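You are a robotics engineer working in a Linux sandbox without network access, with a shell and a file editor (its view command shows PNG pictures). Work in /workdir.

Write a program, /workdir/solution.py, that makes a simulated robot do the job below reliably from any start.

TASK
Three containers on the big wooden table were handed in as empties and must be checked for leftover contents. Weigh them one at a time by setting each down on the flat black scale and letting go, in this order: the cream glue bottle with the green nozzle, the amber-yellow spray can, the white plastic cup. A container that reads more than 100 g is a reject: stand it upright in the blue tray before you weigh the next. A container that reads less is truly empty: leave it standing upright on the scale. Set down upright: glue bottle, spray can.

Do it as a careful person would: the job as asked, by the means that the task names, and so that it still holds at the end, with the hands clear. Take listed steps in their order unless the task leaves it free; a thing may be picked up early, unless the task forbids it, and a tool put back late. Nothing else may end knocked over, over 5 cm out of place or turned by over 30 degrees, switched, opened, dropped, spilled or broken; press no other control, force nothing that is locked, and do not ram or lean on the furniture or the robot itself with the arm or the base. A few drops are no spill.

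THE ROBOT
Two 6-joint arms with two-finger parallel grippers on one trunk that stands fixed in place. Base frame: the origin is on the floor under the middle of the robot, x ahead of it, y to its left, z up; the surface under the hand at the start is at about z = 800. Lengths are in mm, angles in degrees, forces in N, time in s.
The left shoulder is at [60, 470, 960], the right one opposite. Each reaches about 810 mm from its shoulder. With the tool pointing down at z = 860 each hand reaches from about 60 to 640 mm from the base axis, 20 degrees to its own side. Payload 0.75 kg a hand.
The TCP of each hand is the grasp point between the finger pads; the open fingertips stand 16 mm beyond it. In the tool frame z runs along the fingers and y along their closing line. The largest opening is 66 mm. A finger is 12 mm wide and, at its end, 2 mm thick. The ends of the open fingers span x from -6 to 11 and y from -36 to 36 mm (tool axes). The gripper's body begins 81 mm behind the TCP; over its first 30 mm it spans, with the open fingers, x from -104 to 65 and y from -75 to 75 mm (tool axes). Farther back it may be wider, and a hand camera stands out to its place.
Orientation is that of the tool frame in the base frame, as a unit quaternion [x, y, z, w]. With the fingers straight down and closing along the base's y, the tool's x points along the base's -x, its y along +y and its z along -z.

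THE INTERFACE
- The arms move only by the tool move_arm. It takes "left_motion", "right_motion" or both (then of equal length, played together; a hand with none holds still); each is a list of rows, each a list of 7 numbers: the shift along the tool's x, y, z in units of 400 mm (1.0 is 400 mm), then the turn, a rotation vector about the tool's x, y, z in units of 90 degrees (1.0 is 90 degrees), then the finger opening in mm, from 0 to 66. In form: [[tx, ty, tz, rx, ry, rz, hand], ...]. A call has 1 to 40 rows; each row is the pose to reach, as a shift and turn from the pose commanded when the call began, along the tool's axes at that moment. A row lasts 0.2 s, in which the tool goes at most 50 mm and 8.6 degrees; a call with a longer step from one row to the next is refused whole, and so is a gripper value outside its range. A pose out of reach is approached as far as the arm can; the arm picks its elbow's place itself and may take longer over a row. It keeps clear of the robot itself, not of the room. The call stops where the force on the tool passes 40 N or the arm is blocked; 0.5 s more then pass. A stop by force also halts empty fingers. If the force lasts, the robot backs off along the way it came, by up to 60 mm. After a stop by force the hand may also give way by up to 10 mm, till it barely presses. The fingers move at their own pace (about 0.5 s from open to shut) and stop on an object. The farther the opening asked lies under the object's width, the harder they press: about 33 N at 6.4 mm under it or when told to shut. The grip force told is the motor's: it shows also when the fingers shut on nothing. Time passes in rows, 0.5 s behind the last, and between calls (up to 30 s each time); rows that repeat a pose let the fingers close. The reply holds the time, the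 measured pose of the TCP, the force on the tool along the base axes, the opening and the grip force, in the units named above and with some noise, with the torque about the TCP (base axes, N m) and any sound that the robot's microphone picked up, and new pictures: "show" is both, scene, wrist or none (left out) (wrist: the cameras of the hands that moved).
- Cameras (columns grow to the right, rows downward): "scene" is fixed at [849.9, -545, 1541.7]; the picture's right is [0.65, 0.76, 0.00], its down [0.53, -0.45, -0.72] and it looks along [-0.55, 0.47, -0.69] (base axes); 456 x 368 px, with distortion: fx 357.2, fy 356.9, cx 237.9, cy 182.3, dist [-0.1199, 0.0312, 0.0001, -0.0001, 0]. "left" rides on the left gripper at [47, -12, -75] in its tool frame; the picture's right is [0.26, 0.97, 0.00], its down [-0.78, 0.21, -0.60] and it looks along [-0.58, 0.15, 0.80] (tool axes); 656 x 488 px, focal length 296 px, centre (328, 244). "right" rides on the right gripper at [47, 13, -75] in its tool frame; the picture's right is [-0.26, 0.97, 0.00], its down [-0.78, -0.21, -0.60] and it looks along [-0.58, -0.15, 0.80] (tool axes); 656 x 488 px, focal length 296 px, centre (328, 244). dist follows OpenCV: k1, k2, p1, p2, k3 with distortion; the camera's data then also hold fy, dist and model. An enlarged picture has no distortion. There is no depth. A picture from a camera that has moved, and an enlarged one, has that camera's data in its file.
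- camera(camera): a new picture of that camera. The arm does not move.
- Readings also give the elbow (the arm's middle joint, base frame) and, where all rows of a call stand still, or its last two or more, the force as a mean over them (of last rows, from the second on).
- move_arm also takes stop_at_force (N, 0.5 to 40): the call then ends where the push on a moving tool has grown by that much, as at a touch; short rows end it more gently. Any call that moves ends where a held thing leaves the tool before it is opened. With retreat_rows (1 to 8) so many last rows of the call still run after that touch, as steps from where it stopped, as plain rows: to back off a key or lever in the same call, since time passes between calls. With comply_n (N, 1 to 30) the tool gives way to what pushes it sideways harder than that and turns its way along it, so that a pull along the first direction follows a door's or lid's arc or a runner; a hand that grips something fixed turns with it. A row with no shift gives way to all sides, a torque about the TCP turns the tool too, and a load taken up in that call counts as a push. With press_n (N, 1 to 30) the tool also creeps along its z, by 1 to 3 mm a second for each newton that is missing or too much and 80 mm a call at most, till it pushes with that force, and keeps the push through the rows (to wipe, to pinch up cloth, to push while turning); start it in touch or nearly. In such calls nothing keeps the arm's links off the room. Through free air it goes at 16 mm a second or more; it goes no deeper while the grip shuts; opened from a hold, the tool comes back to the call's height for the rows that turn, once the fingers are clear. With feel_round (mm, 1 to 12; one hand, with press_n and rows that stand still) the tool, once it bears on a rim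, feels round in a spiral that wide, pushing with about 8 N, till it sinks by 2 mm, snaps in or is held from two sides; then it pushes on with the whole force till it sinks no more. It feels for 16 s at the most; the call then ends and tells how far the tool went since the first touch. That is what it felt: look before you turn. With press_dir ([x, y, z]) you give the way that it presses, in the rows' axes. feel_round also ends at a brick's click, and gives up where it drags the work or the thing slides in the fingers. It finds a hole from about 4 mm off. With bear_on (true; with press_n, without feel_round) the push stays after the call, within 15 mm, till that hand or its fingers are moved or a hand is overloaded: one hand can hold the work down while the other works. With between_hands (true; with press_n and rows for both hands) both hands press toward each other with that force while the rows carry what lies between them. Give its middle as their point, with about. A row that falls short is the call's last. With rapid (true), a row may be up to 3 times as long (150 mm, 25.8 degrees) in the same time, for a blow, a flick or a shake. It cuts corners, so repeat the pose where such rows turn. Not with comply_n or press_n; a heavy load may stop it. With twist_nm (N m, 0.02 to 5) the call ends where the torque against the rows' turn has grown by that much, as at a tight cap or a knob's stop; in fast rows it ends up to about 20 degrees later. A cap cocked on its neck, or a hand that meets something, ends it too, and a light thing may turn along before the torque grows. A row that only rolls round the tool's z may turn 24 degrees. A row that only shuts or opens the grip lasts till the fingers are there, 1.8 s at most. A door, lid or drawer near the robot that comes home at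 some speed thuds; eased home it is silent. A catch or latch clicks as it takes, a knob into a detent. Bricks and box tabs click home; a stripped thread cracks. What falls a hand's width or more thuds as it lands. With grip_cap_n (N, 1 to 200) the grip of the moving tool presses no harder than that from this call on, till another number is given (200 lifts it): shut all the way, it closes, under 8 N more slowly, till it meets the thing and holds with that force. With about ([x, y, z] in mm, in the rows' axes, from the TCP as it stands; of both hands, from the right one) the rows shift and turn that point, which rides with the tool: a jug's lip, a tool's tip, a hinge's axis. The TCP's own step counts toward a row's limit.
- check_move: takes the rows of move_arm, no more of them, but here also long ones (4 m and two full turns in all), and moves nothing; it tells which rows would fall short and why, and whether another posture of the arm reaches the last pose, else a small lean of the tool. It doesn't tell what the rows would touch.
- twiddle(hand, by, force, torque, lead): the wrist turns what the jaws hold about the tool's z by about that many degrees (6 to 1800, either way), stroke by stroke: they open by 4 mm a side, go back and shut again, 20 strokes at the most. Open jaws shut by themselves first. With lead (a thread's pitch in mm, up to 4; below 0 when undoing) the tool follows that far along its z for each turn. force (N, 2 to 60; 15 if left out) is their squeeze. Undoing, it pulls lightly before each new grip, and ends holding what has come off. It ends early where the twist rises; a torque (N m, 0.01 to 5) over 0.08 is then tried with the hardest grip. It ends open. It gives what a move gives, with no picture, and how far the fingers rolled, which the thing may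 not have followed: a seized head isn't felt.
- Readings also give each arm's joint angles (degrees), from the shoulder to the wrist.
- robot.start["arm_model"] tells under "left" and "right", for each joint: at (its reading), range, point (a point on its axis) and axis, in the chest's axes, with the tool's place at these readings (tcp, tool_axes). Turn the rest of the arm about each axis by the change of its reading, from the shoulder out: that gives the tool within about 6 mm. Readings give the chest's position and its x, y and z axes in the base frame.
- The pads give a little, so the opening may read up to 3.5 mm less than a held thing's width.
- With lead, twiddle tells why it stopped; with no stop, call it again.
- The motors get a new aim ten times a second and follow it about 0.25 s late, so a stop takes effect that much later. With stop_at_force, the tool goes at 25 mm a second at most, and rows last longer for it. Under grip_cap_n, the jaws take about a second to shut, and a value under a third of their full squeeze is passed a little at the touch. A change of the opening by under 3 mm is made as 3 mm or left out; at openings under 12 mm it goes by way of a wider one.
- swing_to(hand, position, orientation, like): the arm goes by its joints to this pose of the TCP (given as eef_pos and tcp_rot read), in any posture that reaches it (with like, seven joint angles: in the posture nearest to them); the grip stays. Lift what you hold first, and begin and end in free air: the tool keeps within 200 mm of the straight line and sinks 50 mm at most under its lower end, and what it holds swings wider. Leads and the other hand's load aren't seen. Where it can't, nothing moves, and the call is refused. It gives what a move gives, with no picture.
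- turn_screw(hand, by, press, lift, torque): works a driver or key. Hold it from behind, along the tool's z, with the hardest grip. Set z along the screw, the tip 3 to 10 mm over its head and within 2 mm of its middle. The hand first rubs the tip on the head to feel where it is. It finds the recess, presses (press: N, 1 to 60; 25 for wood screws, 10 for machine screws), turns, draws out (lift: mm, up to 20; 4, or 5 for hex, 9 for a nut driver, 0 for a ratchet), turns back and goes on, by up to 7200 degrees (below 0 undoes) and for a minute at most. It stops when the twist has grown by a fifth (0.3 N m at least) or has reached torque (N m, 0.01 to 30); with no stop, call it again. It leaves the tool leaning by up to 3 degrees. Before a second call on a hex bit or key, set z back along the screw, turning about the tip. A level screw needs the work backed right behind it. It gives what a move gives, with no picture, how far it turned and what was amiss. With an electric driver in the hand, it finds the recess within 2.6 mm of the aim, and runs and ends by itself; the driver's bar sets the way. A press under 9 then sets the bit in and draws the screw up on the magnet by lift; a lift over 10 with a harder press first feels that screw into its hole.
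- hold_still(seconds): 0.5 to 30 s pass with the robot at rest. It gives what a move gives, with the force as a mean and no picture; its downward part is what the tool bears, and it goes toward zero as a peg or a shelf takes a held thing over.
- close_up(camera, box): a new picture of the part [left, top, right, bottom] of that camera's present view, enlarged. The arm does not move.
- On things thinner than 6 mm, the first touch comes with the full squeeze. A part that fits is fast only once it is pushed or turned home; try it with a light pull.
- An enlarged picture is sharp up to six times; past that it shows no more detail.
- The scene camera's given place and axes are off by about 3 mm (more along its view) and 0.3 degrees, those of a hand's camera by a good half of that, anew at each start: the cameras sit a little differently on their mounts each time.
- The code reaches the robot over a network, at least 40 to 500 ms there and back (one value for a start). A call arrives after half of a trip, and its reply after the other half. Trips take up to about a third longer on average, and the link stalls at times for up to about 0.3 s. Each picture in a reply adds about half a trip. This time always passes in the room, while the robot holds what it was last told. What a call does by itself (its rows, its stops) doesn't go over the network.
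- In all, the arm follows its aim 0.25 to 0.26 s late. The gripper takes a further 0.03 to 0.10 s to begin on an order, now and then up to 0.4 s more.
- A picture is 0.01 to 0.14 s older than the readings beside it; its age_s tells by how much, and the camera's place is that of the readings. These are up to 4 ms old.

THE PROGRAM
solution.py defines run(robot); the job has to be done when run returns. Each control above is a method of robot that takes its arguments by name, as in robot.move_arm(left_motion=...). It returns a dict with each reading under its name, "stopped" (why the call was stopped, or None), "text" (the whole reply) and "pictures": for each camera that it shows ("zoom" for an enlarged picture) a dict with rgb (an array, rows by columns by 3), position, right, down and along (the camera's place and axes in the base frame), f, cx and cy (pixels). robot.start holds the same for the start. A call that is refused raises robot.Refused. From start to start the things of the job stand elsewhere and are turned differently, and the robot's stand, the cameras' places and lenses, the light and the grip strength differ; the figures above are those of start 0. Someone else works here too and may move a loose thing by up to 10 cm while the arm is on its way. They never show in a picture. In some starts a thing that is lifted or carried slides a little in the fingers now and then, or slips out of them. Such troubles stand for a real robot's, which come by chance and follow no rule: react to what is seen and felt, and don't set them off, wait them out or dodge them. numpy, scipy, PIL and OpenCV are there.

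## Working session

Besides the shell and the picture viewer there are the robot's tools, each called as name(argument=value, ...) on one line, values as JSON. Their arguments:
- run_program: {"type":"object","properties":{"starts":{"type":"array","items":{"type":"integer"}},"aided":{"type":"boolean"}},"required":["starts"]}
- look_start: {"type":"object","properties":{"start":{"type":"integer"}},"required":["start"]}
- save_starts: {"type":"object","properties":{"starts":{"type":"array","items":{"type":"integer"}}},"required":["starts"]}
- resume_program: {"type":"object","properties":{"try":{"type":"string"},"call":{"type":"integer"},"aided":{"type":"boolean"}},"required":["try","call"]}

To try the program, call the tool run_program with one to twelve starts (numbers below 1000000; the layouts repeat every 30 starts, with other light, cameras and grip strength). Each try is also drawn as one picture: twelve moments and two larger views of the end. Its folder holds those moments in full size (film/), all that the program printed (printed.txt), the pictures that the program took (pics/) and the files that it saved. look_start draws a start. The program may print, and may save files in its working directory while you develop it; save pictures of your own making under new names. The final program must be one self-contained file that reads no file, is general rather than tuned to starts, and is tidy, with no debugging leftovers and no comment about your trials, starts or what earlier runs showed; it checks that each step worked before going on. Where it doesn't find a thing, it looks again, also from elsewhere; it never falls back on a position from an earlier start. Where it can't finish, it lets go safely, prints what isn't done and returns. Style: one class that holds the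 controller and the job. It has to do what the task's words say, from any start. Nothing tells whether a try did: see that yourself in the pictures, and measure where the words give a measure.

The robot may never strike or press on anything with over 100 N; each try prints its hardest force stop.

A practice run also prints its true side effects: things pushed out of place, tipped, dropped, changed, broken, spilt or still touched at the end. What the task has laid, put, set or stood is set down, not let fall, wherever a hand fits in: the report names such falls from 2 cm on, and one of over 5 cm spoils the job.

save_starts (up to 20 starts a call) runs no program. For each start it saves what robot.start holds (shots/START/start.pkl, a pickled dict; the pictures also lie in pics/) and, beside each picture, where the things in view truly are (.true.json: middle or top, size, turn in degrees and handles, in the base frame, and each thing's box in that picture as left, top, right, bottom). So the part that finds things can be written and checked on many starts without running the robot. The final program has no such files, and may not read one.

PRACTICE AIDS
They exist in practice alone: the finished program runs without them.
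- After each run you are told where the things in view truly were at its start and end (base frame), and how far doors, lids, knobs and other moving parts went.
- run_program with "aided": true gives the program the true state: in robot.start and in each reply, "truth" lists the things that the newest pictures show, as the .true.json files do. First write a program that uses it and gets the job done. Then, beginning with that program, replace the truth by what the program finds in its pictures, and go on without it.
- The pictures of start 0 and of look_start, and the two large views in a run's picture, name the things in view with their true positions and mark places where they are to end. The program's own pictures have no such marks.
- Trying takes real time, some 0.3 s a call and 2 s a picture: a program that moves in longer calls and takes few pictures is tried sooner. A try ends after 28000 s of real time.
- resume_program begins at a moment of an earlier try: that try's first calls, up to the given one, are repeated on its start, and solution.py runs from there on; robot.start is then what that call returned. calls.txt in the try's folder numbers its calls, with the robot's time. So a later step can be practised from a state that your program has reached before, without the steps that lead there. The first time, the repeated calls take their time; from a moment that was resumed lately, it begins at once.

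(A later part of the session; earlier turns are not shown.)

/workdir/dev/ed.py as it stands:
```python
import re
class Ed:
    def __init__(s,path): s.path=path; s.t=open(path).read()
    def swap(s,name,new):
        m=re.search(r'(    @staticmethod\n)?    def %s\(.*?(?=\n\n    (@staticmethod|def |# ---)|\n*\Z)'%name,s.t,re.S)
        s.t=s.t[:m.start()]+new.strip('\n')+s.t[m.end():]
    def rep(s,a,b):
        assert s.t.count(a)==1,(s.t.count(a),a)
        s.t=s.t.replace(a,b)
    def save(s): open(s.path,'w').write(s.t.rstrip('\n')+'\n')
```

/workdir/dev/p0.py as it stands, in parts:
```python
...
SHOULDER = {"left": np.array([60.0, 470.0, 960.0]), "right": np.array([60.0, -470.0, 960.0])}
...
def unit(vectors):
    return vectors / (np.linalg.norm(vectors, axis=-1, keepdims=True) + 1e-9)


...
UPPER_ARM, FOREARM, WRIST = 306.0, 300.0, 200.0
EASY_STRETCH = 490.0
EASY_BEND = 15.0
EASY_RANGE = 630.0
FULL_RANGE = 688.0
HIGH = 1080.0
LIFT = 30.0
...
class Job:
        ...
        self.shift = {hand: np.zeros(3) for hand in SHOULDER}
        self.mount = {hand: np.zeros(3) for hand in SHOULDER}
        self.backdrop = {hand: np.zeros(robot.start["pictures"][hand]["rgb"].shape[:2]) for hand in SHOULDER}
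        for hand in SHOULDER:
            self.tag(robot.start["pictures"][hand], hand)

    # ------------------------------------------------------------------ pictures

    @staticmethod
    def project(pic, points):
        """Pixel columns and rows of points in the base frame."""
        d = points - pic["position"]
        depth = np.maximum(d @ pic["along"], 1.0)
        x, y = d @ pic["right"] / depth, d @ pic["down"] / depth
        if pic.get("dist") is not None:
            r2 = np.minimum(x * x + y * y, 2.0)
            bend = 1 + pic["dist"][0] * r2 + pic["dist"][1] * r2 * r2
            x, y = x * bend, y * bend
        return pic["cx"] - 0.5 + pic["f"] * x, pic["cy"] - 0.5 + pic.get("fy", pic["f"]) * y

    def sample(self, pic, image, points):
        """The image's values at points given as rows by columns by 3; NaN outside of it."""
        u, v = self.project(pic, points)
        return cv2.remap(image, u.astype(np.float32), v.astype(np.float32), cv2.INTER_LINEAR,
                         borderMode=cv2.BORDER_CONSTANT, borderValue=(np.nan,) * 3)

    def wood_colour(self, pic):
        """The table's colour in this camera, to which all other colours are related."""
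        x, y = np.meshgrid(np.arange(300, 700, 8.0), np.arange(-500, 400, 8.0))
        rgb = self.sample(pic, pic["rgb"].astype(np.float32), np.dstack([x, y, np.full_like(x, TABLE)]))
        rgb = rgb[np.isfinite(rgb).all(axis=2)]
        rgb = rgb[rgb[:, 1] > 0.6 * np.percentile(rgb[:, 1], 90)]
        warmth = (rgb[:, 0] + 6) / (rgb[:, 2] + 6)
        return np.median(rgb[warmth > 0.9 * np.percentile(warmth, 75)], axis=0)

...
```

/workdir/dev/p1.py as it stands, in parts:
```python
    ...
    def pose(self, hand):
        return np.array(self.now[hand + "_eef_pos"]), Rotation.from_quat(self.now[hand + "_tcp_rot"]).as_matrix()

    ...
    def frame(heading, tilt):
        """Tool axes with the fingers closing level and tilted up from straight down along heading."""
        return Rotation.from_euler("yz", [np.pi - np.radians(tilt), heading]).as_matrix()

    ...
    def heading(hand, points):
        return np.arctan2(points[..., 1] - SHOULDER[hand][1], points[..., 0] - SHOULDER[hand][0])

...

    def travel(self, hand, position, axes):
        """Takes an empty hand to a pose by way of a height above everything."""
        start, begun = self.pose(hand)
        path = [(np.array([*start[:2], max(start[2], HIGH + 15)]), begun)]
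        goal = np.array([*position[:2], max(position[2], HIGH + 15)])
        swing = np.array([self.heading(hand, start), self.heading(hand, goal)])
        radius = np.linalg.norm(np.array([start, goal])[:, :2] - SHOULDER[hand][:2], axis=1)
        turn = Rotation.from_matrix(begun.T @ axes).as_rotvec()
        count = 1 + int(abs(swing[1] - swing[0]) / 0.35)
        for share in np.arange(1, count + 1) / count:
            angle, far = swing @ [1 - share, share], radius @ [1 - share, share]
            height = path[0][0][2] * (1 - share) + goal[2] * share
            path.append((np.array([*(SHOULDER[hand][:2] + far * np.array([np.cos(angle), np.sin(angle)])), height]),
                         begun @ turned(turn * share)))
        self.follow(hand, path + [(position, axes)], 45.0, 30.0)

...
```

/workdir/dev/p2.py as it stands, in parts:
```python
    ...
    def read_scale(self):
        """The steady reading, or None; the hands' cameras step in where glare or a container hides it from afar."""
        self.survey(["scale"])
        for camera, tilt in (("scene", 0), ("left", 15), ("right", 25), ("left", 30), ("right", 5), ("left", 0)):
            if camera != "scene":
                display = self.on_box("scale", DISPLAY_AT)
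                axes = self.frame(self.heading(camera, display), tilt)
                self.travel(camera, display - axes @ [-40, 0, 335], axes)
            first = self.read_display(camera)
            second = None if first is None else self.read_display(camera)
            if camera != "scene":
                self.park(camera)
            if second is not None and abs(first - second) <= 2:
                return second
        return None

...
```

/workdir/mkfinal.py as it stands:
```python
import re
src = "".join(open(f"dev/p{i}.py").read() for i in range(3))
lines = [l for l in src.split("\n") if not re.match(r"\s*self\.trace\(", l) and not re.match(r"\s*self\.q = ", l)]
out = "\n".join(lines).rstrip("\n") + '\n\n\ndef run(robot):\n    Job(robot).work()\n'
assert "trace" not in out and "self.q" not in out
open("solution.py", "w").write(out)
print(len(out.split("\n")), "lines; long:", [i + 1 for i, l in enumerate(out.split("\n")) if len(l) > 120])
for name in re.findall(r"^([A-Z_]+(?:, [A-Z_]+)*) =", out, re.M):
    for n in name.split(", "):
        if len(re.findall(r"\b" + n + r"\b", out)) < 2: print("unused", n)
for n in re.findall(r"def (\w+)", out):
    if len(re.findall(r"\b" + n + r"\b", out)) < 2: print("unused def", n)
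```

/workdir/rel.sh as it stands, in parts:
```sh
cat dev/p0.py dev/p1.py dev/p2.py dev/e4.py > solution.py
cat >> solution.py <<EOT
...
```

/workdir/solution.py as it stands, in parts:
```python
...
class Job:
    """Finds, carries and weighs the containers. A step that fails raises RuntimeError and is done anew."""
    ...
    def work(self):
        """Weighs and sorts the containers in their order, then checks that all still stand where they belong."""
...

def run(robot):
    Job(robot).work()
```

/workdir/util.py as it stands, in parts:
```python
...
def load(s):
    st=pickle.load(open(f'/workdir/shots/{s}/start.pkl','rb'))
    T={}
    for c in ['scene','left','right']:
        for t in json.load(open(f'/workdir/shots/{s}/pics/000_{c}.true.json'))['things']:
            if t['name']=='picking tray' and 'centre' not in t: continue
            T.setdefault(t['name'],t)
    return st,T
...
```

run_program(starts=[180,181,182,183,184,185,186,187,188,189])

```text
start 180: the program ran to its end; ended at 268 s after 206 calls; force stops 0; side effects: none; picture: runs/053_start180/film.png
truly, at the start (base frame, mm): glue bottle middle [359.0, 302.0, 902.0], turned 25.0 degrees; parts scale pan top [468.0, 25.0, 818.0], turned -90.0 degrees; picking tray top [365.0, -271.0, 804.0], turned 88.0 degrees; lacquer spray can middle [410.0, 196.0, 888.0], turned -102.0 degrees; mixing cup middle [298.0, -40.0, 840.0], turned -90.0 degrees; lacquer spray can nozzle middle [410.0, 196.0, 985.0], slid to -0.0 (shut 0.0, open 5.0); parts scale tare button middle [364.0, -30.0, 819.0], slid to -0.0 (shut 0.0, open 2.0); parts scale middle [450.0, 25.0, 809.0], turned -90.0 degrees; picking tray middle [365.0, -271.0, 825.0], turned 88.0 degrees; poplar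 keystone middle [600.0, -200.0, 815.0], turned -85.0 degrees
truly, at the end (base frame, mm): glue bottle middle [407.0, -366.0, 906.0], turned -35.0 degrees; parts scale pan top [468.0, 25.0, 818.0], turned -90.0 degrees; picking tray top [365.0, -271.0, 804.0], turned 88.0 degrees; lacquer spray can middle [364.0, -256.0, 892.0], turned -149.0 degrees; mixing cup middle [452.0, 37.0, 858.0], turned -78.0 degrees; lacquer spray can nozzle middle [364.0, -256.0, 989.0], slid to -0.0 (shut 0.0, open 5.0); picking tray middle [365.0, -271.0, 825.0], turned 88.0 degrees; parts scale tare button middle [364.0, -30.0, 819.0], slid to -0.0 (shut 0.0, open 2.0)
truly, parts that move: lacquer spray can nozzle slides from 0 (shut) to 5 (open) mm: -0 at the start, -0 to -0 on the way, -0 at the end; parts scale tare button slides from 0 (shut) to 2 (open) mm: -0 at the start, -0 to -0 on the way, -0 at the end; doweled stile left dowel slides from 0 (shut) to 14 (open) mm: 0 at the start, 0 to 0 on the way, 0 at the end; cordless driver direction switch slides from 0 (shut) to 12 (open) mm: 0 at the start, 0 to 0 on the way, 0 at the end
bottle: 420 g
can: 390 g
cup: 25 g
Done: bottle -> tray, can -> tray, cup -> scale

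start 181: the program ran to its end; ended at 235 s after 199 calls; force stops 0; side effects: none; picture: runs/053_start181/film.png
truly, at the start (base frame, mm): glue bottle middle [327.0, 249.0, 902.0], turned 80.0 degrees; parts scale pan top [418.0, 75.0, 818.0], turned -90.0 degrees; picking tray top [350.0, -250.0, 804.0], turned -90.0 degrees; lacquer spray can middle [444.0, 272.0, 888.0], turned -37.0 degrees; mixing cup middle [248.0, 10.0, 840.0], turned -90.0 degrees; lacquer spray can nozzle middle [444.0, 272.0, 985.0], slid to -0.0 (shut 0.0, open 5.0); picking tray middle [350.0, -250.0, 825.0], turned -90.0 degrees; parts scale middle [400.0, 75.0, 809.0], turned -90.0 degrees; parts scale tare button middle [314.0, 20.0, 819.0], slid to -0.0 (shut 0.0, open 2.0); poplar keystone middle [550.0, -150.0, 815.0], turned -85.0 degrees; rough poplar panel middle [570.0, -360.0, 809.0], turned -88.0 degrees; walnut test board middle [680.0, -160.0, 811.0], turned -87.0 degrees; sander battery pack middle [734.0, -177.0, 880.0], turned 10.0 degrees
truly, at the end (base frame, mm): glue bottle middle [377.0, -327.0, 906.0], turned 20.0 degrees; parts scale pan top [418.0, 75.0, 818.0], turned -90.0 degrees; picking tray top [350.0, -250.0, 804.0], turned -90.0 degrees; lacquer spray can middle [341.0, -176.0, 892.0], turned -92.0 degrees; mixing cup middle [410.0, 61.0, 858.0], turned -66.0 degrees; lacquer spray can nozzle middle [341.0, -176.0, 989.0], slid to -0.0 (shut 0.0, open 5.0); picking tray middle [350.0, -250.0, 825.0], turned -90.0 degrees; parts scale middle [400.0, 75.0, 809.0], turned -90.0 degrees; parts scale tare button middle [314.0, 20.0, 819.0], slid to -0.0 (shut 0.0, open 2.0)
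truly, parts that move: lacquer spray can nozzle slides from 0 (shut) to 5 (open) mm: -0 at the start, -0 to -0 on the way, -0 at the end; parts scale tare button slides from 0 (shut) to 2 (open) mm: -0 at the start, -0 to -0 on the way, -0 at the end; doweled stile left dowel slides from 0 (shut) to 14 (open) mm: 0 at the start, 0 to 0 on the way, 0 at the end; cordless driver switch slides from 0 (shut) to 12 (open) mm: 0 at the start, 0 to 0 on the way, 0 at the end
bottle: 420 g
can: 390 g
cup: 25 g
Done: bottle -> tray, can -> tray, cup -> scale

start 182: the program ran to its end; ended at 402 s after 273 calls; force stops 0; side effects: none; picture: runs/053_start182/film.png
truly, at the start (base frame, mm): glue bottle middle [338.0, 130.0, 902.0], turned -168.0 degrees; parts scale pan top [468.0, -25.0, 818.0], turned -90.0 degrees; picking tray top [354.0, -395.0, 804.0], turned 83.0 degrees; lacquer spray can middle [380.0, 243.0, 888.0], turned -132.0 degrees; mixing cup middle [298.0, -90.0, 840.0], turned -90.0 degrees; lacquer spray can nozzle middle [380.0, 243.0, 985.0], slid to -0.0 (shut 0.0, open 5.0); parts scale tare button middle [364.0, -80.0, 819.0], slid to -0.0 (shut 0.0, open 2.0); parts scale middle [450.0, -25.0, 809.0], turned -90.0 degrees; picking tray middle [354.0, -395.0, 825.0], turned 83.0 degrees; poplar keystone middle [600.0, -250.0, 815.0], turned -85.0 degrees
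truly, at the end (base frame, mm): glue bottle middle [367.0, -488.0, 906.0], turned 117.0 degrees; parts scale pan top [468.0, -25.0, 818.0], turned -90.0 degrees; picking tray top [354.0, -395.0, 804.0], turned 83.0 degrees; lacquer spray can middle [353.0, -334.0, 892.0], turned -158.0 degrees; mixing cup middle [461.0, -18.0, 858.0], turned -99.0 degrees; lacquer spray can nozzle middle [353.0, -334.0, 989.0], slid to -0.0 (shut 0.0, open 5.0); picking tray middle [354.0, -395.0, 825.0], turned 83.0 degrees; parts scale tare button middle [364.0, -80.0, 819.0], slid to -0.0 (shut 0.0, open 2.0)
truly, parts that move: lacquer spray can nozzle slides from 0 (shut) to 5 (open) mm: -0 at the start, -0 to -0 on the way, -0 at the end; parts scale tare button slides from 0 (shut) to 2 (open) mm: -0 at the start, -0 to -0 on the way, -0 at the end; cordless driver direction switch slides from 0 (shut) to 12 (open) mm: 0 at the start, 0 to 0 on the way, 0 at the end; doweled stile left dowel slides from 0 (shut) to 14 (open) mm: 0 at the start, 0 to 0 on the way, 0 at the end; cordless driver switch slides from 0 (shut) to 12 (open) mm: 0 at the start, 0 to 0 on the way, 0 at the end
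bottle: 420 g
can: 390 g
cup: 25 g
Done: bottle -> tray, can -> tray, cup -> scale

start 183: the program ran to its end; ended at 469 s after 322 calls; force stops 0; side effects: none; picture: runs/053_start183/film.png
truly, at the start (base frame, mm): glue bottle middle [382.0, 161.0, 902.0], turned -20.0 degrees; parts scale pan top [468.0, -25.0, 818.0], turned -90.0 degrees; picking tray top [376.0, -372.0, 804.0], turned -87.0 degrees; lacquer spray can middle [510.0, 175.0, 888.0], turned 153.0 degrees; mixing cup middle [298.0, -90.0, 840.0], turned -90.0 degrees; lacquer spray can nozzle middle [510.0, 175.0, 985.0], slid to -0.0 (shut 0.0, open 5.0); parts scale tare button middle [364.0, -80.0, 819.0], slid to -0.0 (shut 0.0, open 2.0); parts scale middle [450.0, -25.0, 809.0], turned -90.0 degrees; picking tray middle [376.0, -372.0, 825.0], turned -87.0 degrees
truly, at the end (base frame, mm): glue bottle middle [410.0, -448.0, 906.0], turned -71.0 degrees; parts scale pan top [468.0, -25.0, 818.0], turned -90.0 degrees; picking tray top [376.0, -372.0, 804.0], turned -87.0 degrees; lacquer spray can middle [356.0, -322.0, 892.0], turned -179.0 degrees; mixing cup middle [458.0, -20.0, 858.0], turned -96.0 degrees; lacquer spray can nozzle middle [356.0, -322.0, 989.0], slid to -0.0 (shut 0.0, open 5.0); picking tray middle [376.0, -372.0, 825.0], turned -87.0 degrees; parts scale tare button middle [364.0, -80.0, 819.0], slid to -0.0 (shut 0.0, open 2.0)
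truly, parts that move: lacquer spray can nozzle slides from 0 (shut) to 5 (open) mm: -0 at the start, -0 to -0 on the way, -0 at the end; parts scale tare button slides from 0 (shut) to 2 (open) mm: -0 at the start, -0 to -0 on the way, -0 at the end; cordless driver switch slides from 0 (shut) to 12 (open) mm: 0 at the start, 0 to 0 on the way, 0 at the end; doweled stile left dowel slides from 0 (shut) to 14 (open) mm: 0 at the start, 0 to 0 on the way, 0 at the end; cordless driver direction switch slides from 0 (shut) to 12 (open) mm: 0 at the start, 0 to 0 on the way, 0 at the end
bottle: 420 g
can: the grip missed
can: 390 g
cup: 25 g
Done: bottle -> tray, can -> tray, cup -> scale

start 184: the program ran to its end; ended at 353 s after 238 calls; force stops 0; side effects: none; picture: runs/053_start184/film.png
truly, at the start (base frame, mm): glue bottle middle [316.0, 259.0, 902.0], turned 11.0 degrees; parts scale pan top [468.0, -25.0, 818.0], turned -90.0 degrees; picking tray top [387.0, -465.0, 804.0], turned -84.0 degrees; lacquer spray can middle [496.0, 275.0, 888.0], turned 20.0 degrees; mixing cup middle [298.0, -90.0, 840.0], turned -90.0 degrees; parts scale tare button middle [364.0, -80.0, 819.0], slid to -0.0 (shut 0.0, open 2.0); parts scale middle [450.0, -25.0, 809.0], turned -90.0 degrees; lacquer spray can nozzle middle [496.0, 275.0, 985.0], slid to -0.0 (shut 0.0, open 5.0); picking tray middle [387.0, -465.0, 825.0], turned -84.0 degrees; poplar keystone middle [600.0, -250.0, 815.0], turned -85.0 degrees; rough poplar panel middle [620.0, -460.0, 809.0], turned -88.0 degrees; walnut test board middle [730.0, -260.0, 811.0], turned -87.0 degrees
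truly, at the end (base frame, mm): glue bottle middle [368.0, -553.0, 906.0], turned -66.0 degrees; parts scale pan top [468.0, -25.0, 818.0], turned -90.0 degrees; picking tray top [387.0, -465.0, 804.0], turned -84.0 degrees; lacquer spray can middle [431.0, -406.0, 892.0], turned -20.0 degrees; mixing cup middle [449.0, -12.0, 858.0], turned -95.0 degrees; lacquer spray can nozzle middle [431.0, -406.0, 989.0], slid to -0.0 (shut 0.0, open 5.0); picking tray middle [387.0, -465.0, 825.0], turned -84.0 degrees; parts scale tare button middle [364.0, -80.0, 819.0], slid to -0.0 (shut 0.0, open 2.0)
truly, parts that move: parts scale tare button slides from 0 (shut) to 2 (open) mm: -0 at the start, -0 to -0 on the way, -0 at the end; lacquer spray can nozzle slides from 0 (shut) to 5 (open) mm: -0 at the start, -0 to -0 on the way, -0 at the end; cordless driver switch slides from 0 (shut) to 12 (open) mm: 0 at the start, 0 to 0 on the way, 0 at the end; cordless driver direction switch slides from 0 (shut) to 12 (open) mm: 0 at the start, 0 to 0 on the way, 0 at the end; doweled stile left dowel slides from 0 (shut) to 14 (open) mm: 0 at the start, 0 to 0 on the way, 0 at the end; cordless driver bit turns from 0 (shut) to 360 (open) degrees: 0 at the start, 0 to 0 on the way, 0 at the end; doweled stile right dowel slides from 0 (shut) to 14 (open) mm: 0 at the start, 0 to 0 on the way, 0 at the end
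bottle: the left hand fell short by 289 mm
left hand: the left hand fell short by 276 mm
bottle: 420 g
can: 390 g
cup: 25 g
Done: bottle -> tray, can -> tray, cup -> scale

start 185: the program ran to its end; ended at 335 s after 219 calls; force stops 0; side effects: none; picture: runs/053_start185/film.png
truly, at the start (base frame, mm): glue bottle middle [349.0, 363.0, 902.0], turned -145.0 degrees; parts scale pan top [468.0, 75.0, 818.0], turned -90.0 degrees; picking tray top [368.0, -277.0, 804.0], turned -100.0 degrees; lacquer spray can middle [503.0, 208.0, 888.0], turned -93.0 degrees; mixing cup middle [298.0, 10.0, 840.0], turned -90.0 degrees; lacquer spray can nozzle middle [503.0, 208.0, 985.0], slid to -0.0 (shut 0.0, open 5.0); parts scale tare button middle [364.0, 20.0, 819.0], slid to -0.0 (shut 0.0, open 2.0); picking tray middle [368.0, -277.0, 825.0], turned -100.0 degrees; parts scale middle [450.0, 75.0, 809.0], turned -90.0 degrees; poplar keystone middle [600.0, -150.0, 815.0], turned -85.0 degrees
truly, at the end (base frame, mm): glue bottle middle [396.0, -374.0, 906.0], turned 137.0 degrees; parts scale pan top [468.0, 75.0, 818.0], turned -90.0 degrees; picking tray top [368.0, -277.0, 804.0], turned -100.0 degrees; lacquer spray can middle [397.0, -219.0, 892.0], turned -133.0 degrees; mixing cup middle [452.0, 57.0, 858.0], turned -65.0 degrees; lacquer spray can nozzle middle [397.0, -219.0, 989.0], slid to -0.0 (shut 0.0, open 5.0); picking tray middle [368.0, -277.0, 825.0], turned -100.0 degrees; parts scale tare button middle [364.0, 20.0, 819.0], slid to -0.0 (shut 0.0, open 2.0); parts scale middle [450.0, 75.0, 809.0], turned -90.0 degrees
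truly, parts that move: lacquer spray can nozzle slides from 0 (shut) to 5 (open) mm: -0 at the start, -0 to -0 on the way, -0 at the end; parts scale tare button slides from 0 (shut) to 2 (open) mm: -0 at the start, -0 to -0 on the way, -0 at the end; cordless driver direction switch slides from 0 (shut) to 12 (open) mm: 0 at the start, 0 to 0 on the way, 0 at the end; doweled stile left dowel slides from 0 (shut) to 14 (open) mm: 0 at the start, 0 to 0 on the way, 0 at the end; cordless driver switch slides from 0 (shut) to 12 (open) mm: 0 at the start, 0 to 0 on the way, 0 at the end
bottle: 420 g
can: 390 g
cup: 25 g
Done: bottle -> tray, can -> tray, cup -> scale

start 186: the program ran to its end; ended at 383 s after 238 calls; force stops 0; side effects: none; picture: runs/053_start186/film.png
truly, at the start (base frame, mm): glue bottle middle [368.0, 219.0, 902.0], turned 57.0 degrees; parts scale pan top [468.0, 75.0, 818.0], turned -90.0 degrees; picking tray top [345.0, -283.0, 804.0], turned 92.0 degrees; lacquer spray can middle [523.0, 310.0, 888.0], turned 178.0 degrees; mixing cup middle [298.0, 10.0, 840.0], turned -90.0 degrees; lacquer spray can nozzle middle [523.0, 310.0, 985.0], slid to -0.0 (shut 0.0, open 5.0); parts scale tare button middle [364.0, 20.0, 819.0], slid to -0.0 (shut 0.0, open 2.0); picking tray middle [345.0, -283.0, 825.0], turned 92.0 degrees; parts scale middle [450.0, 75.0, 809.0], turned -90.0 degrees; poplar keystone middle [600.0, -150.0, 815.0], turned -85.0 degrees; rough poplar panel middle [620.0, -360.0, 809.0], turned -88.0 degrees
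truly, at the end (base frame, mm): glue bottle middle [382.0, -380.0, 906.0], turned -5.0 degrees; parts scale pan top [468.0, 75.0, 818.0], turned -90.0 degrees; picking tray top [345.0, -283.0, 804.0], turned 92.0 degrees; lacquer spray can middle [322.0, -287.0, 892.0], turned 135.0 degrees; mixing cup middle [449.0, 63.0, 858.0], turned -66.0 degrees; lacquer spray can nozzle middle [322.0, -287.0, 989.0], slid to -0.0 (shut 0.0, open 5.0); picking tray middle [345.0, -283.0, 825.0], turned 92.0 degrees; parts scale tare button middle [364.0, 20.0, 819.0], slid to -0.0 (shut 0.0, open 2.0); parts scale middle [450.0, 75.0, 809.0], turned -90.0 degrees
truly, parts that move: lacquer spray can nozzle slides from 0 (shut) to 5 (open) mm: -0 at the start, -0 to -0 on the way, -0 at the end; parts scale tare button slides from 0 (shut) to 2 (open) mm: -0 at the start, -0 to -0 on the way, -0 at the end; doweled stile left dowel slides from 0 (shut) to 14 (open) mm: 0 at the start, 0 to 0 on the way, 0 at the end; cordless driver switch slides from 0 (shut) to 12 (open) mm: 0 at the start, 0 to 0 on the way, 0 at the end; cordless driver direction switch slides from 0 (shut) to 12 (open) mm: 0 at the start, 0 to 0 on the way, 0 at the end
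bottle: 420 g
can: 390 g
cup: 25 g
Done: bottle -> tray, can -> tray, cup -> scale

start 187: the program ran to its end; ended at 335 s after 277 calls; force stops 0; side effects: none; picture: runs/053_start187/film.png
truly, at the start (base frame, mm): glue bottle middle [447.0, 314.0, 902.0], turned -111.0 degrees; parts scale pan top [518.0, 75.0, 818.0], turned -90.0 degrees; picking tray top [424.0, -230.0, 804.0], turned -95.0 degrees; lacquer spray can middle [563.0, 293.0, 888.0], turned 73.0 degrees; mixing cup middle [348.0, 10.0, 840.0], turned -90.0 degrees; lacquer spray can nozzle middle [563.0, 293.0, 985.0], slid to -0.0 (shut 0.0, open 5.0); parts scale tare button middle [414.0, 20.0, 819.0], slid to -0.0 (shut 0.0, open 2.0); parts scale middle [500.0, 75.0, 809.0], turned -90.0 degrees; picking tray middle [424.0, -230.0, 825.0], turned -95.0 degrees
truly, at the end (base frame, mm): glue bottle middle [455.0, -293.0, 906.0], turned 180.0 degrees; parts scale pan top [518.0, 75.0, 818.0], turned -90.0 degrees; picking tray top [424.0, -230.0, 804.0], turned -95.0 degrees; lacquer spray can middle [436.0, -130.0, 892.0], turned 23.0 degrees; mixing cup middle [494.0, 57.0, 858.0], turned -74.0 degrees; lacquer spray can nozzle middle [436.0, -130.0, 989.0], slid to -0.0 (shut 0.0, open 5.0); picking tray middle [424.0, -230.0, 825.0], turned -95.0 degrees
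truly, parts that move: lacquer spray can nozzle slides from 0 (shut) to 5 (open) mm: -0 at the start, -0 to -0 on the way, -0 at the end; parts scale tare button slides from 0 (shut) to 2 (open) mm: -0 at the start, -0 to -0 on the way, -0 at the end
bottle: 420 g
bottle: stopped in row 1 (right hand): the held thing left the tool; the commanded pose is now the measured one
can: 390 g
cup: 25 g
Done: bottle -> tray, can -> tray, cup -> scale

start 188: the program ran to its end; ended at 255 s after 189 calls; force stops 0; side effects: none; picture: runs/053_start188/film.png
truly, at the start (base frame, mm): glue bottle middle [362.0, 210.0, 902.0], turned 27.0 degrees; parts scale pan top [468.0, -25.0, 818.0], turned -90.0 degrees; picking tray top [385.0, -408.0, 804.0], turned -82.0 degrees; lacquer spray can middle [501.0, 203.0, 888.0], turned 102.0 degrees; mixing cup middle [298.0, -90.0, 840.0], turned -90.0 degrees; parts scale tare button middle [364.0, -80.0, 819.0], slid to -0.0 (shut 0.0, open 2.0); lacquer spray can nozzle middle [501.0, 203.0, 985.0], slid to -0.0 (shut 0.0, open 5.0); picking tray middle [385.0, -408.0, 825.0], turned -82.0 degrees; parts scale middle [450.0, -25.0, 809.0], turned -90.0 degrees; poplar keystone middle [600.0, -250.0, 815.0], turned -85.0 degrees; rough poplar panel middle [620.0, -460.0, 809.0], turned -88.0 degrees; walnut test board middle [730.0, -260.0, 811.0], turned -87.0 degrees
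truly, at the end (base frame, mm): glue bottle middle [352.0, -509.0, 906.0], turned -39.0 degrees; parts scale pan top [468.0, -25.0, 818.0], turned -90.0 degrees; picking tray top [385.0, -408.0, 804.0], turned -82.0 degrees; lacquer spray can middle [375.0, -333.0, 892.0], turned 46.0 degrees; mixing cup middle [465.0, -13.0, 858.0], turned -55.0 degrees; lacquer spray can nozzle middle [375.0, -333.0, 989.0], slid to -0.0 (shut 0.0, open 5.0); picking tray middle [385.0, -408.0, 825.0], turned -82.0 degrees; parts scale tare button middle [364.0, -80.0, 819.0], slid to -0.0 (shut 0.0, open 2.0)
truly, parts that move: parts scale tare button slides from 0 (shut) to 2 (open) mm: -0 at the start, -0 to -0 on the way, -0 at the end; lacquer spray can nozzle slides from 0 (shut) to 5 (open) mm: -0 at the start, -0 to -0 on the way, -0 at the end; cordless driver switch slides from 0 (shut) to 12 (open) mm: 0 at the start, 0 to 0 on the way, 0 at the end; cordless driver direction switch slides from 0 (shut) to 12 (open) mm: 0 at the start, 0 to 0 on the way, 0 at the end
bottle: 420 g
can: 390 g
cup: 25 g
Done: bottle -> tray, can -> tray, cup -> scale

start 189: the program ran to its end; ended at 365 s after 235 calls; force stops 0; side effects: none; picture: runs/053_start189/film.png
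truly, at the start (base frame, mm): glue bottle middle [365.0, 148.0, 902.0], turned 160.0 degrees; parts scale pan top [468.0, -25.0, 818.0], turned -90.0 degrees; picking tray top [370.0, -354.0, 804.0], turned 90.0 degrees; lacquer spray can middle [470.0, 244.0, 888.0], turned -1.0 degrees; mixing cup middle [298.0, -90.0, 840.0], turned -90.0 degrees; picking tray middle [370.0, -354.0, 825.0], turned 90.0 degrees; parts scale tare button middle [364.0, -80.0, 819.0], slid to -0.0 (shut 0.0, open 2.0); lacquer spray can nozzle middle [470.0, 244.0, 985.0], slid to -0.0 (shut 0.0, open 5.0); poplar keystone middle [600.0, -250.0, 815.0], turned -85.0 degrees; parts scale middle [450.0, -25.0, 809.0], turned -90.0 degrees; rough poplar panel middle [620.0, -460.0, 809.0], turned -88.0 degrees; walnut test board middle [730.0, -260.0, 811.0], turned -87.0 degrees; sander battery pack middle [784.0, -277.0, 880.0], turned 10.0 degrees
truly, at the end (base frame, mm): glue bottle middle [408.0, -429.0, 906.0], turned 111.0 degrees; parts scale pan top [468.0, -25.0, 818.0], turned -90.0 degrees; picking tray top [370.0, -354.0, 804.0], turned 90.0 degrees; lacquer spray can middle [354.0, -316.0, 892.0], turned -29.0 degrees; mixing cup middle [457.0, -7.0, 858.0], turned -96.0 degrees; lacquer spray can nozzle middle [354.0, -316.0, 989.0], slid to -0.0 (shut 0.0, open 5.0); picking tray middle [370.0, -354.0, 825.0], turned 90.0 degrees; parts scale tare button middle [364.0, -80.0, 819.0], slid to -0.0 (shut 0.0, open 2.0)
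truly, parts that move: parts scale tare button slides from 0 (shut) to 2 (open) mm: -0 at the start, -0 to -0 on the way, -0 at the end; lacquer spray can nozzle slides from 0 (shut) to 5 (open) mm: -0 at the start, -0 to -0 on the way, -0 at the end; doweled stile left dowel slides from 0 (shut) to 14 (open) mm: 0 at the start, 0 to 0 on the way, 0 at the end; cordless driver switch slides from 0 (shut) to 12 (open) mm: 0 at the start, 0 to 0 on the way, 0 at the end; cordless driver direction switch slides from 0 (shut) to 12 (open) mm: 0 at the start, 0 to 0 on the way, 0 at the end
bottle: 420 g
can: 390 g
cup: 25 g
Done: bottle -> tray, can -> tray, cup -> scale
```

View /workdir/runs/053_start184/film.png

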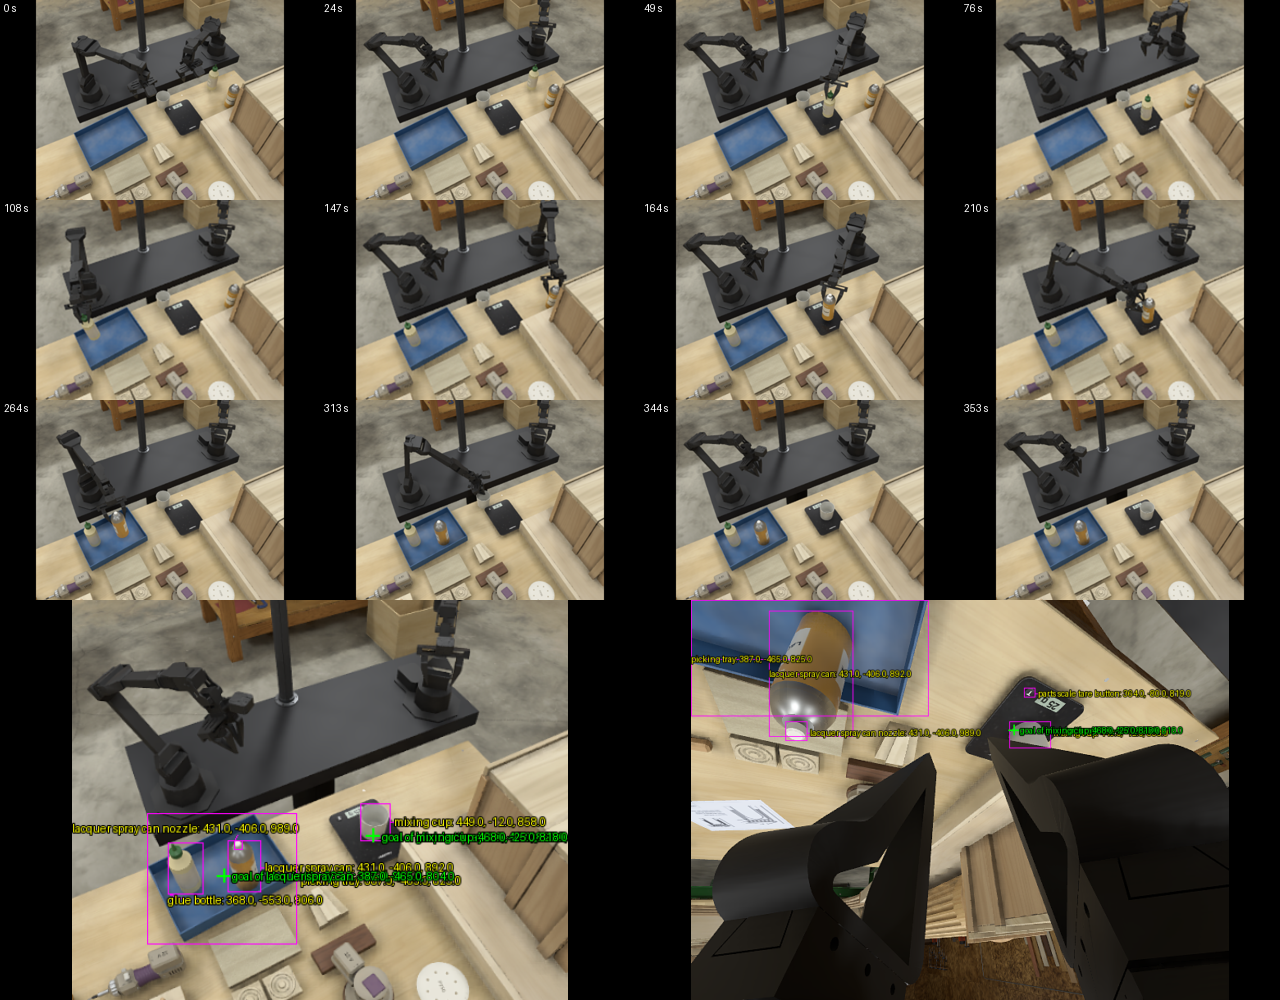

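```bash
cd /workdir && head -62 runs/053_start184/calls.txt | cut -c1-60 | sed 's/ s move_arm/m/; s/ s camera/c/' | tr '\n' ';'; echo; ls runs/053_start184/pics | grep png | head -22 | tr '\n' ' '; grep -l "fell short" runs/*/printed.txt
```

```text
1 0.2c;2 5.5m;3 6.7m;4 7.7m;5 9.0m;6 10.1m;7 11.1m;8 12.5m;9 13.7m;10 14.7m;11 15.7m;12 16.7m;13 17.7m;14 18.8m;15 19.8m;16 20.8m;17 23.7m;18 24.0c;19 27.3m;20 27.6c;21 29.7m;22 30.0c;23 31.5m;24 31.8c;25 34.1m;26 35.8m;27 37.2m;28 37.5c;29 40.3m;30 41.5m;31 41.8c;32 43.4 s hold_still;33 48.6m;34 49.0c;35 49.6c;36 51.2 s hold_still;37 52.6m;38 53.6m;39 56.4m;40 59.3m;41 61.7m;42 63.2m;43 65.2m;44 66.8m;45 67.1c;46 70.0m;47 70.3c;48 71.0c;49 73.5m;50 73.8c;51 74.3 s close_up;52 75.5c;53 76.0 s close_up;54 79.3m;55 79.6c;56 83.3m;57 83.6c;58 85.6m;59 85.9c;60 87.5m;61 87.8c;62 90.1m;
000_left.png 000_right.png 000_scene.png 001_scene.png 022_scene.png 024_left.png 027_left.png 029_left.png 034_scene.png 037_left.png 042_scene.png 043_left.png 056_left.png 058_scene.png 059_scene.png 061_left.png 062_zoom.png 063_left.png 064_zoom.png 067_scene.png 069_right.png 072_right.png runs/010_start11/printed.txt
runs/010_start5/printed.txt
runs/010_start7/printed.txt
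runs/011_start11/printed.txt
runs/014_start6/printed.txt
runs/014_start8/printed.txt
runs/018_start24/printed.txt
runs/020_start24/printed.txt
runs/021_start24/printed.txt
runs/045_start113/printed.txt
runs/053_start184/printed.txt
```

```bash
cd /workdir && python - <<'E'
src=open('good/solution.py').read()
src=src[:src.index("def run(robot):")]
src+='''
class Spy:
    def __init__(s, robot):
        s.r = robot; s.Refused = robot.Refused; s.n = 0
        s.start = dict(robot.start); s.start["pictures"] = {c: robot.camera(camera=c)["pictures"][c] for c in ("scene", "left", "right")}
    def __getattr__(s, k): return getattr(s.r, k)
    def move_arm(s, **kw):
        s.n += 1
        if s.n > 5: raise KeyboardInterrupt
        out = s.r.move_arm(**kw)
        rows = kw.get("left_motion")
        if rows:
            print(len(rows), np.round(rows[0], 3), np.round(rows[-1], 3), out["left_eef_pos"], out["left_joint angles"])
            print("   ", [l[:300] for l in out["text"].split("\\n") if "reach" in l or "row" in l])
        return out

def run(robot):
    print(robot.start["left_eef_pos"], robot.start["left_joint angles"])
    try:
        Job(Spy(robot)).work()
    except KeyboardInterrupt:
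        pass
'''
open('solution.py','w').write(src)
E
```

```text
(no output)
```

resume_program(try="runs/053_start184", call=2)

```text
start 184: the program ran to its end; ended at 15 s after 9 calls; force stops 0; side effects: none; picture: runs/054_start184/film.png
truly, at the start (base frame, mm): glue bottle middle [316.0, 259.0, 902.0], turned 11.0 degrees; parts scale pan top [468.0, -25.0, 818.0], turned -90.0 degrees; picking tray top [387.0, -465.0, 804.0], turned -84.0 degrees; lacquer spray can middle [496.0, 275.0, 888.0], turned 20.0 degrees; mixing cup middle [298.0, -90.0, 840.0], turned -90.0 degrees; parts scale tare button middle [364.0, -80.0, 819.0], slid to -0.0 (shut 0.0, open 2.0); parts scale middle [450.0, -25.0, 809.0], turned -90.0 degrees; lacquer spray can nozzle middle [496.0, 275.0, 985.0], slid to -0.0 (shut 0.0, open 5.0); picking tray middle [387.0, -465.0, 825.0], turned -84.0 degrees; poplar keystone middle [600.0, -250.0, 815.0], turned -85.0 degrees; rough poplar panel middle [620.0, -460.0, 809.0], turned -88.0 degrees; walnut test board middle [730.0, -260.0, 811.0], turned -87.0 degrees
truly, at the end (base frame, mm): glue bottle middle [316.0, 259.0, 902.0], turned 11.0 degrees; parts scale pan top [468.0, -25.0, 818.0], turned -90.0 degrees; picking tray top [387.0, -465.0, 804.0], turned -84.0 degrees; lacquer spray can middle [496.0, 275.0, 888.0], turned 20.0 degrees; mixing cup middle [298.0, -90.0, 840.0], turned -90.0 degrees; lacquer spray can nozzle middle [496.0, 275.0, 985.0], slid to -0.0 (shut 0.0, open 5.0); parts scale tare button middle [364.0, -80.0, 819.0], slid to -0.0 (shut 0.0, open 2.0); parts scale middle [450.0, -25.0, 809.0], turned -90.0 degrees; picking tray middle [387.0, -465.0, 825.0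], turned -84.0 degrees
truly, parts that move: parts scale tare button slides from 0 (shut) to 2 (open) mm: -0 at the start, -0 to -0 on the way, -0 at the end; lacquer spray can nozzle slides from 0 (shut) to 5 (open) mm: -0 at the start, -0 to -0 on the way, -0 at the end
[351.0, 50.2, 1024.8] [55.3, 34.3, 0.0, 46.2, -0.1, 100.5, 55.1]
13 [ 1.0e-03  1.0e-03 -8.8e-02  0.0e+00  0.0e+00  0.0e+00  6.6e+01] [ 2.75e-01  6.67e-01 -5.50e-02  1.97e-01 -5.28e-01  4.13e-01  6.60e+01] [350.4, 51.6, 1085.8] [55.3, 42.9, 0.0, 17.9, -0.1, 119.4, 55.2]
    ['left hand out of reach, approached as far as the arm can: row 2 (row 2: the arm is stretched; short by 15.0 mm and 0.0 degrees)']
12 [-2.0e-03 -3.0e-03 -2.3e-02 -6.0e-03  4.0e-03  1.0e-03  6.6e+01] [ 0.271  0.663  0.089  0.192 -0.522  0.416 66.   ] [350.1, 51.6, 1086.7] [55.3, 43.9, 0.0, 15.7, -0.1, 120.5, 55.2]
    ['left hand out of reach, approached as far as the arm can: row 1 (row 1: the arm is stretched; short by 8.0 mm and 1.0 degrees)']
12 [-2.0e-03 -3.0e-03 -2.1e-02 -6.0e-03  4.0e-03  1.0e-03  6.6e+01] [ 0.271  0.663  0.091  0.192 -0.522  0.416 66.   ] [350.0, 51.6, 1086.7] [55.3, 43.9, 0.0, 15.9, -0.1, 120.4, 55.2]
    ['left hand out of reach, approached as far as the arm can: row 1 (row 1: the arm is stretched; short by 8.0 mm and 1.0 degrees)']
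12 [-3.0e-03 -3.0e-03 -2.1e-02 -6.0e-03  4.0e-03  1.0e-03  6.6e+01] [ 0.27   0.663  0.091  0.192 -0.522  0.416 66.   ] [349.7, 51.9, 1086.2] [55.3, 44.0, 0.0, 15.7, -0.1, 120.7, 55.2]
    ['left hand out of reach, approached as far as the arm can: row 1 (row 1: the arm is stretched; short by 8.0 mm and 1.0 degrees)']
12 [-3.0e-03 -4.0e-03 -2.2e-02 -4.0e-03  3.0e-03  1.0e-03  6.6e+01] [ 0.269  0.662  0.093  0.194 -0.525  0.416 66.   ] [349.0, 52.4, 1086.5] [55.3, 43.9, 0.0, 15.7, 0.0, 120.9, 55.2]
    ['left hand out of reach, approached as far as the arm can: row 1 (row 1: the arm is stretched; short by 8.0 mm and 0.0 degrees)']
bottle: the left hand fell short by 288 mm
```

```bash
cd /workdir && python - <<'E'
import sys; sys.path.insert(0,'dev')
from ed import Ed
e=Ed('dev/p0.py'); e.rep("EASY_STRETCH = 490.0\n","EASY_STRETCH = 490.0\nFULL_STRETCH = 585.0\n"); e.save()
e=Ed('dev/p1.py')
e.rep('''    def travel(self, hand, position, axes):
        """Takes an empty hand to a pose by way of a height above everything."""
        start, begun = self.pose(hand)
        path = [(np.array([*start[:2], max(start[2], HIGH + 15)]), begun)]
        goal = np.array([*position[:2], max(position[2], HIGH + 15)])
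''','''    @staticmethod
    def aloft(hand, position, axes):
        """This place at a height above everything, and nearer to the shoulder if the arm won't stretch so far."""
        high = np.array([*position[:2], max(position[2], HIGH)])
        arm = high - WRIST * axes[:, 2] - SHOULDER[hand]
        beyond = np.hypot(arm[0], arm[1]) - np.sqrt(FULL_STRETCH ** 2 - arm[2] ** 2)
        return high - max(beyond, 0) * unit(arm * [1, 1, 0])

    def travel(self, hand, position, axes):
        """Takes an empty hand to a pose by way of a height above everything."""
        begun = self.pose(hand)[1]
        start, goal = self.aloft(hand, *self.pose(hand)), self.aloft(hand, position, axes)
        path = [(start, begun)]
''')
e.rep("height = path[0][0][2] * (1 - share) + goal[2] * share","height = start[2] * (1 - share) + goal[2] * share")
e.save()
e=Ed('dev/p0.py'); e.rep("HIGH = 1080.0","HIGH = 1095.0"); e.save()
e=Ed('dev/p2.py')
e.rep("self.travel(camera, display - axes @ [-40, 0, 335], axes)","self.travel(camera, self.aloft(camera, display - axes @ [-40, 0, 335], axes), axes)")
e.save()
E
python mkfinal.py; grep -n "HIGH" solution.py
cat > trav.py <<'E'
from util import *
import solution as S,os
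from scipy.spatial.transform import Rotation
np.set_printoptions(precision=0,suppress=True)
J=S.Job
# stretch along the travel paths from all saved and from random start poses
worst=[];pulled=0;P=[]
for s in sorted(int(x) for x in os.listdir('shots') if x.isdigit()):
    st=pickle.load(open(f'shots/{s}/start.pkl','rb'))
    for h in S.SHOULDER: P.append((h,np.array(st[h+'_eef_pos']),Rotation.from_quat(st[h+'_tcp_rot']).as_matrix()))
A=np.array([p*[1,1 if h=='left' else -1,1] for h,p,_ in P]); print('start poses',A.min(0),A.max(0))
P.append(('left',np.array([351,50.2,1024.8]),J.frame(0,0)))
P.append(('left',np.array([380,30,1020.]),J.frame(0,0)))
for h,p,a in P:
    j=J.__new__(J); j.pose=lambda hand:(p,a); out=[]
    j.follow=lambda hand,path,*k: out.extend(path)
    sg=1 if h=='left' else -1
    for tgt,tilt in (((250,310*sg,1130),25),((240,170*sg,1180),15),((400,220*sg,1060),43),((330,100*sg,1060),43)):
        out.clear(); tgt=np.array(tgt,float)
        j.travel(h,tgt,J.frame(J.heading(h,tgt),tilt))
        worst.append(max(np.linalg.norm(q-S.WRIST*x[:,2]-S.SHOULDER[h]) for q,x in out))
    d=np.linalg.norm((out[0][0]-p)[:2])
    if d>0.1: print(h,p,'->',out[0][0])
print('worst stretch',max(worst))
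E
python trav.py
```

```text
1039 lines; long: []
unused def __init__
98:HIGH = 1095.0
488:        high = np.array([*position[:2], max(position[2], HIGH)])
start poses [ 259.   44. 1025.] [ 391.  282. 1138.]
left [ 287.   44. 1073.] -> [ 284.   49. 1095.]
left [ 286.   47. 1053.] -> [ 285.   50. 1095.]
left [ 348.   67. 1025.] -> [ 337.   82. 1095.]
left [ 346.   76. 1025.] -> [ 340.   84. 1095.]
left [ 347.   71. 1026.] -> [ 338.   82. 1095.]
left [ 349.   63. 1026.] -> [ 336.   81. 1095.]
left [ 351.   50. 1025.] -> [ 333.   76. 1095.]
left [ 380.   30. 1020.] -> [ 342.   82. 1095.]
worst stretch 585.0000000000972
```

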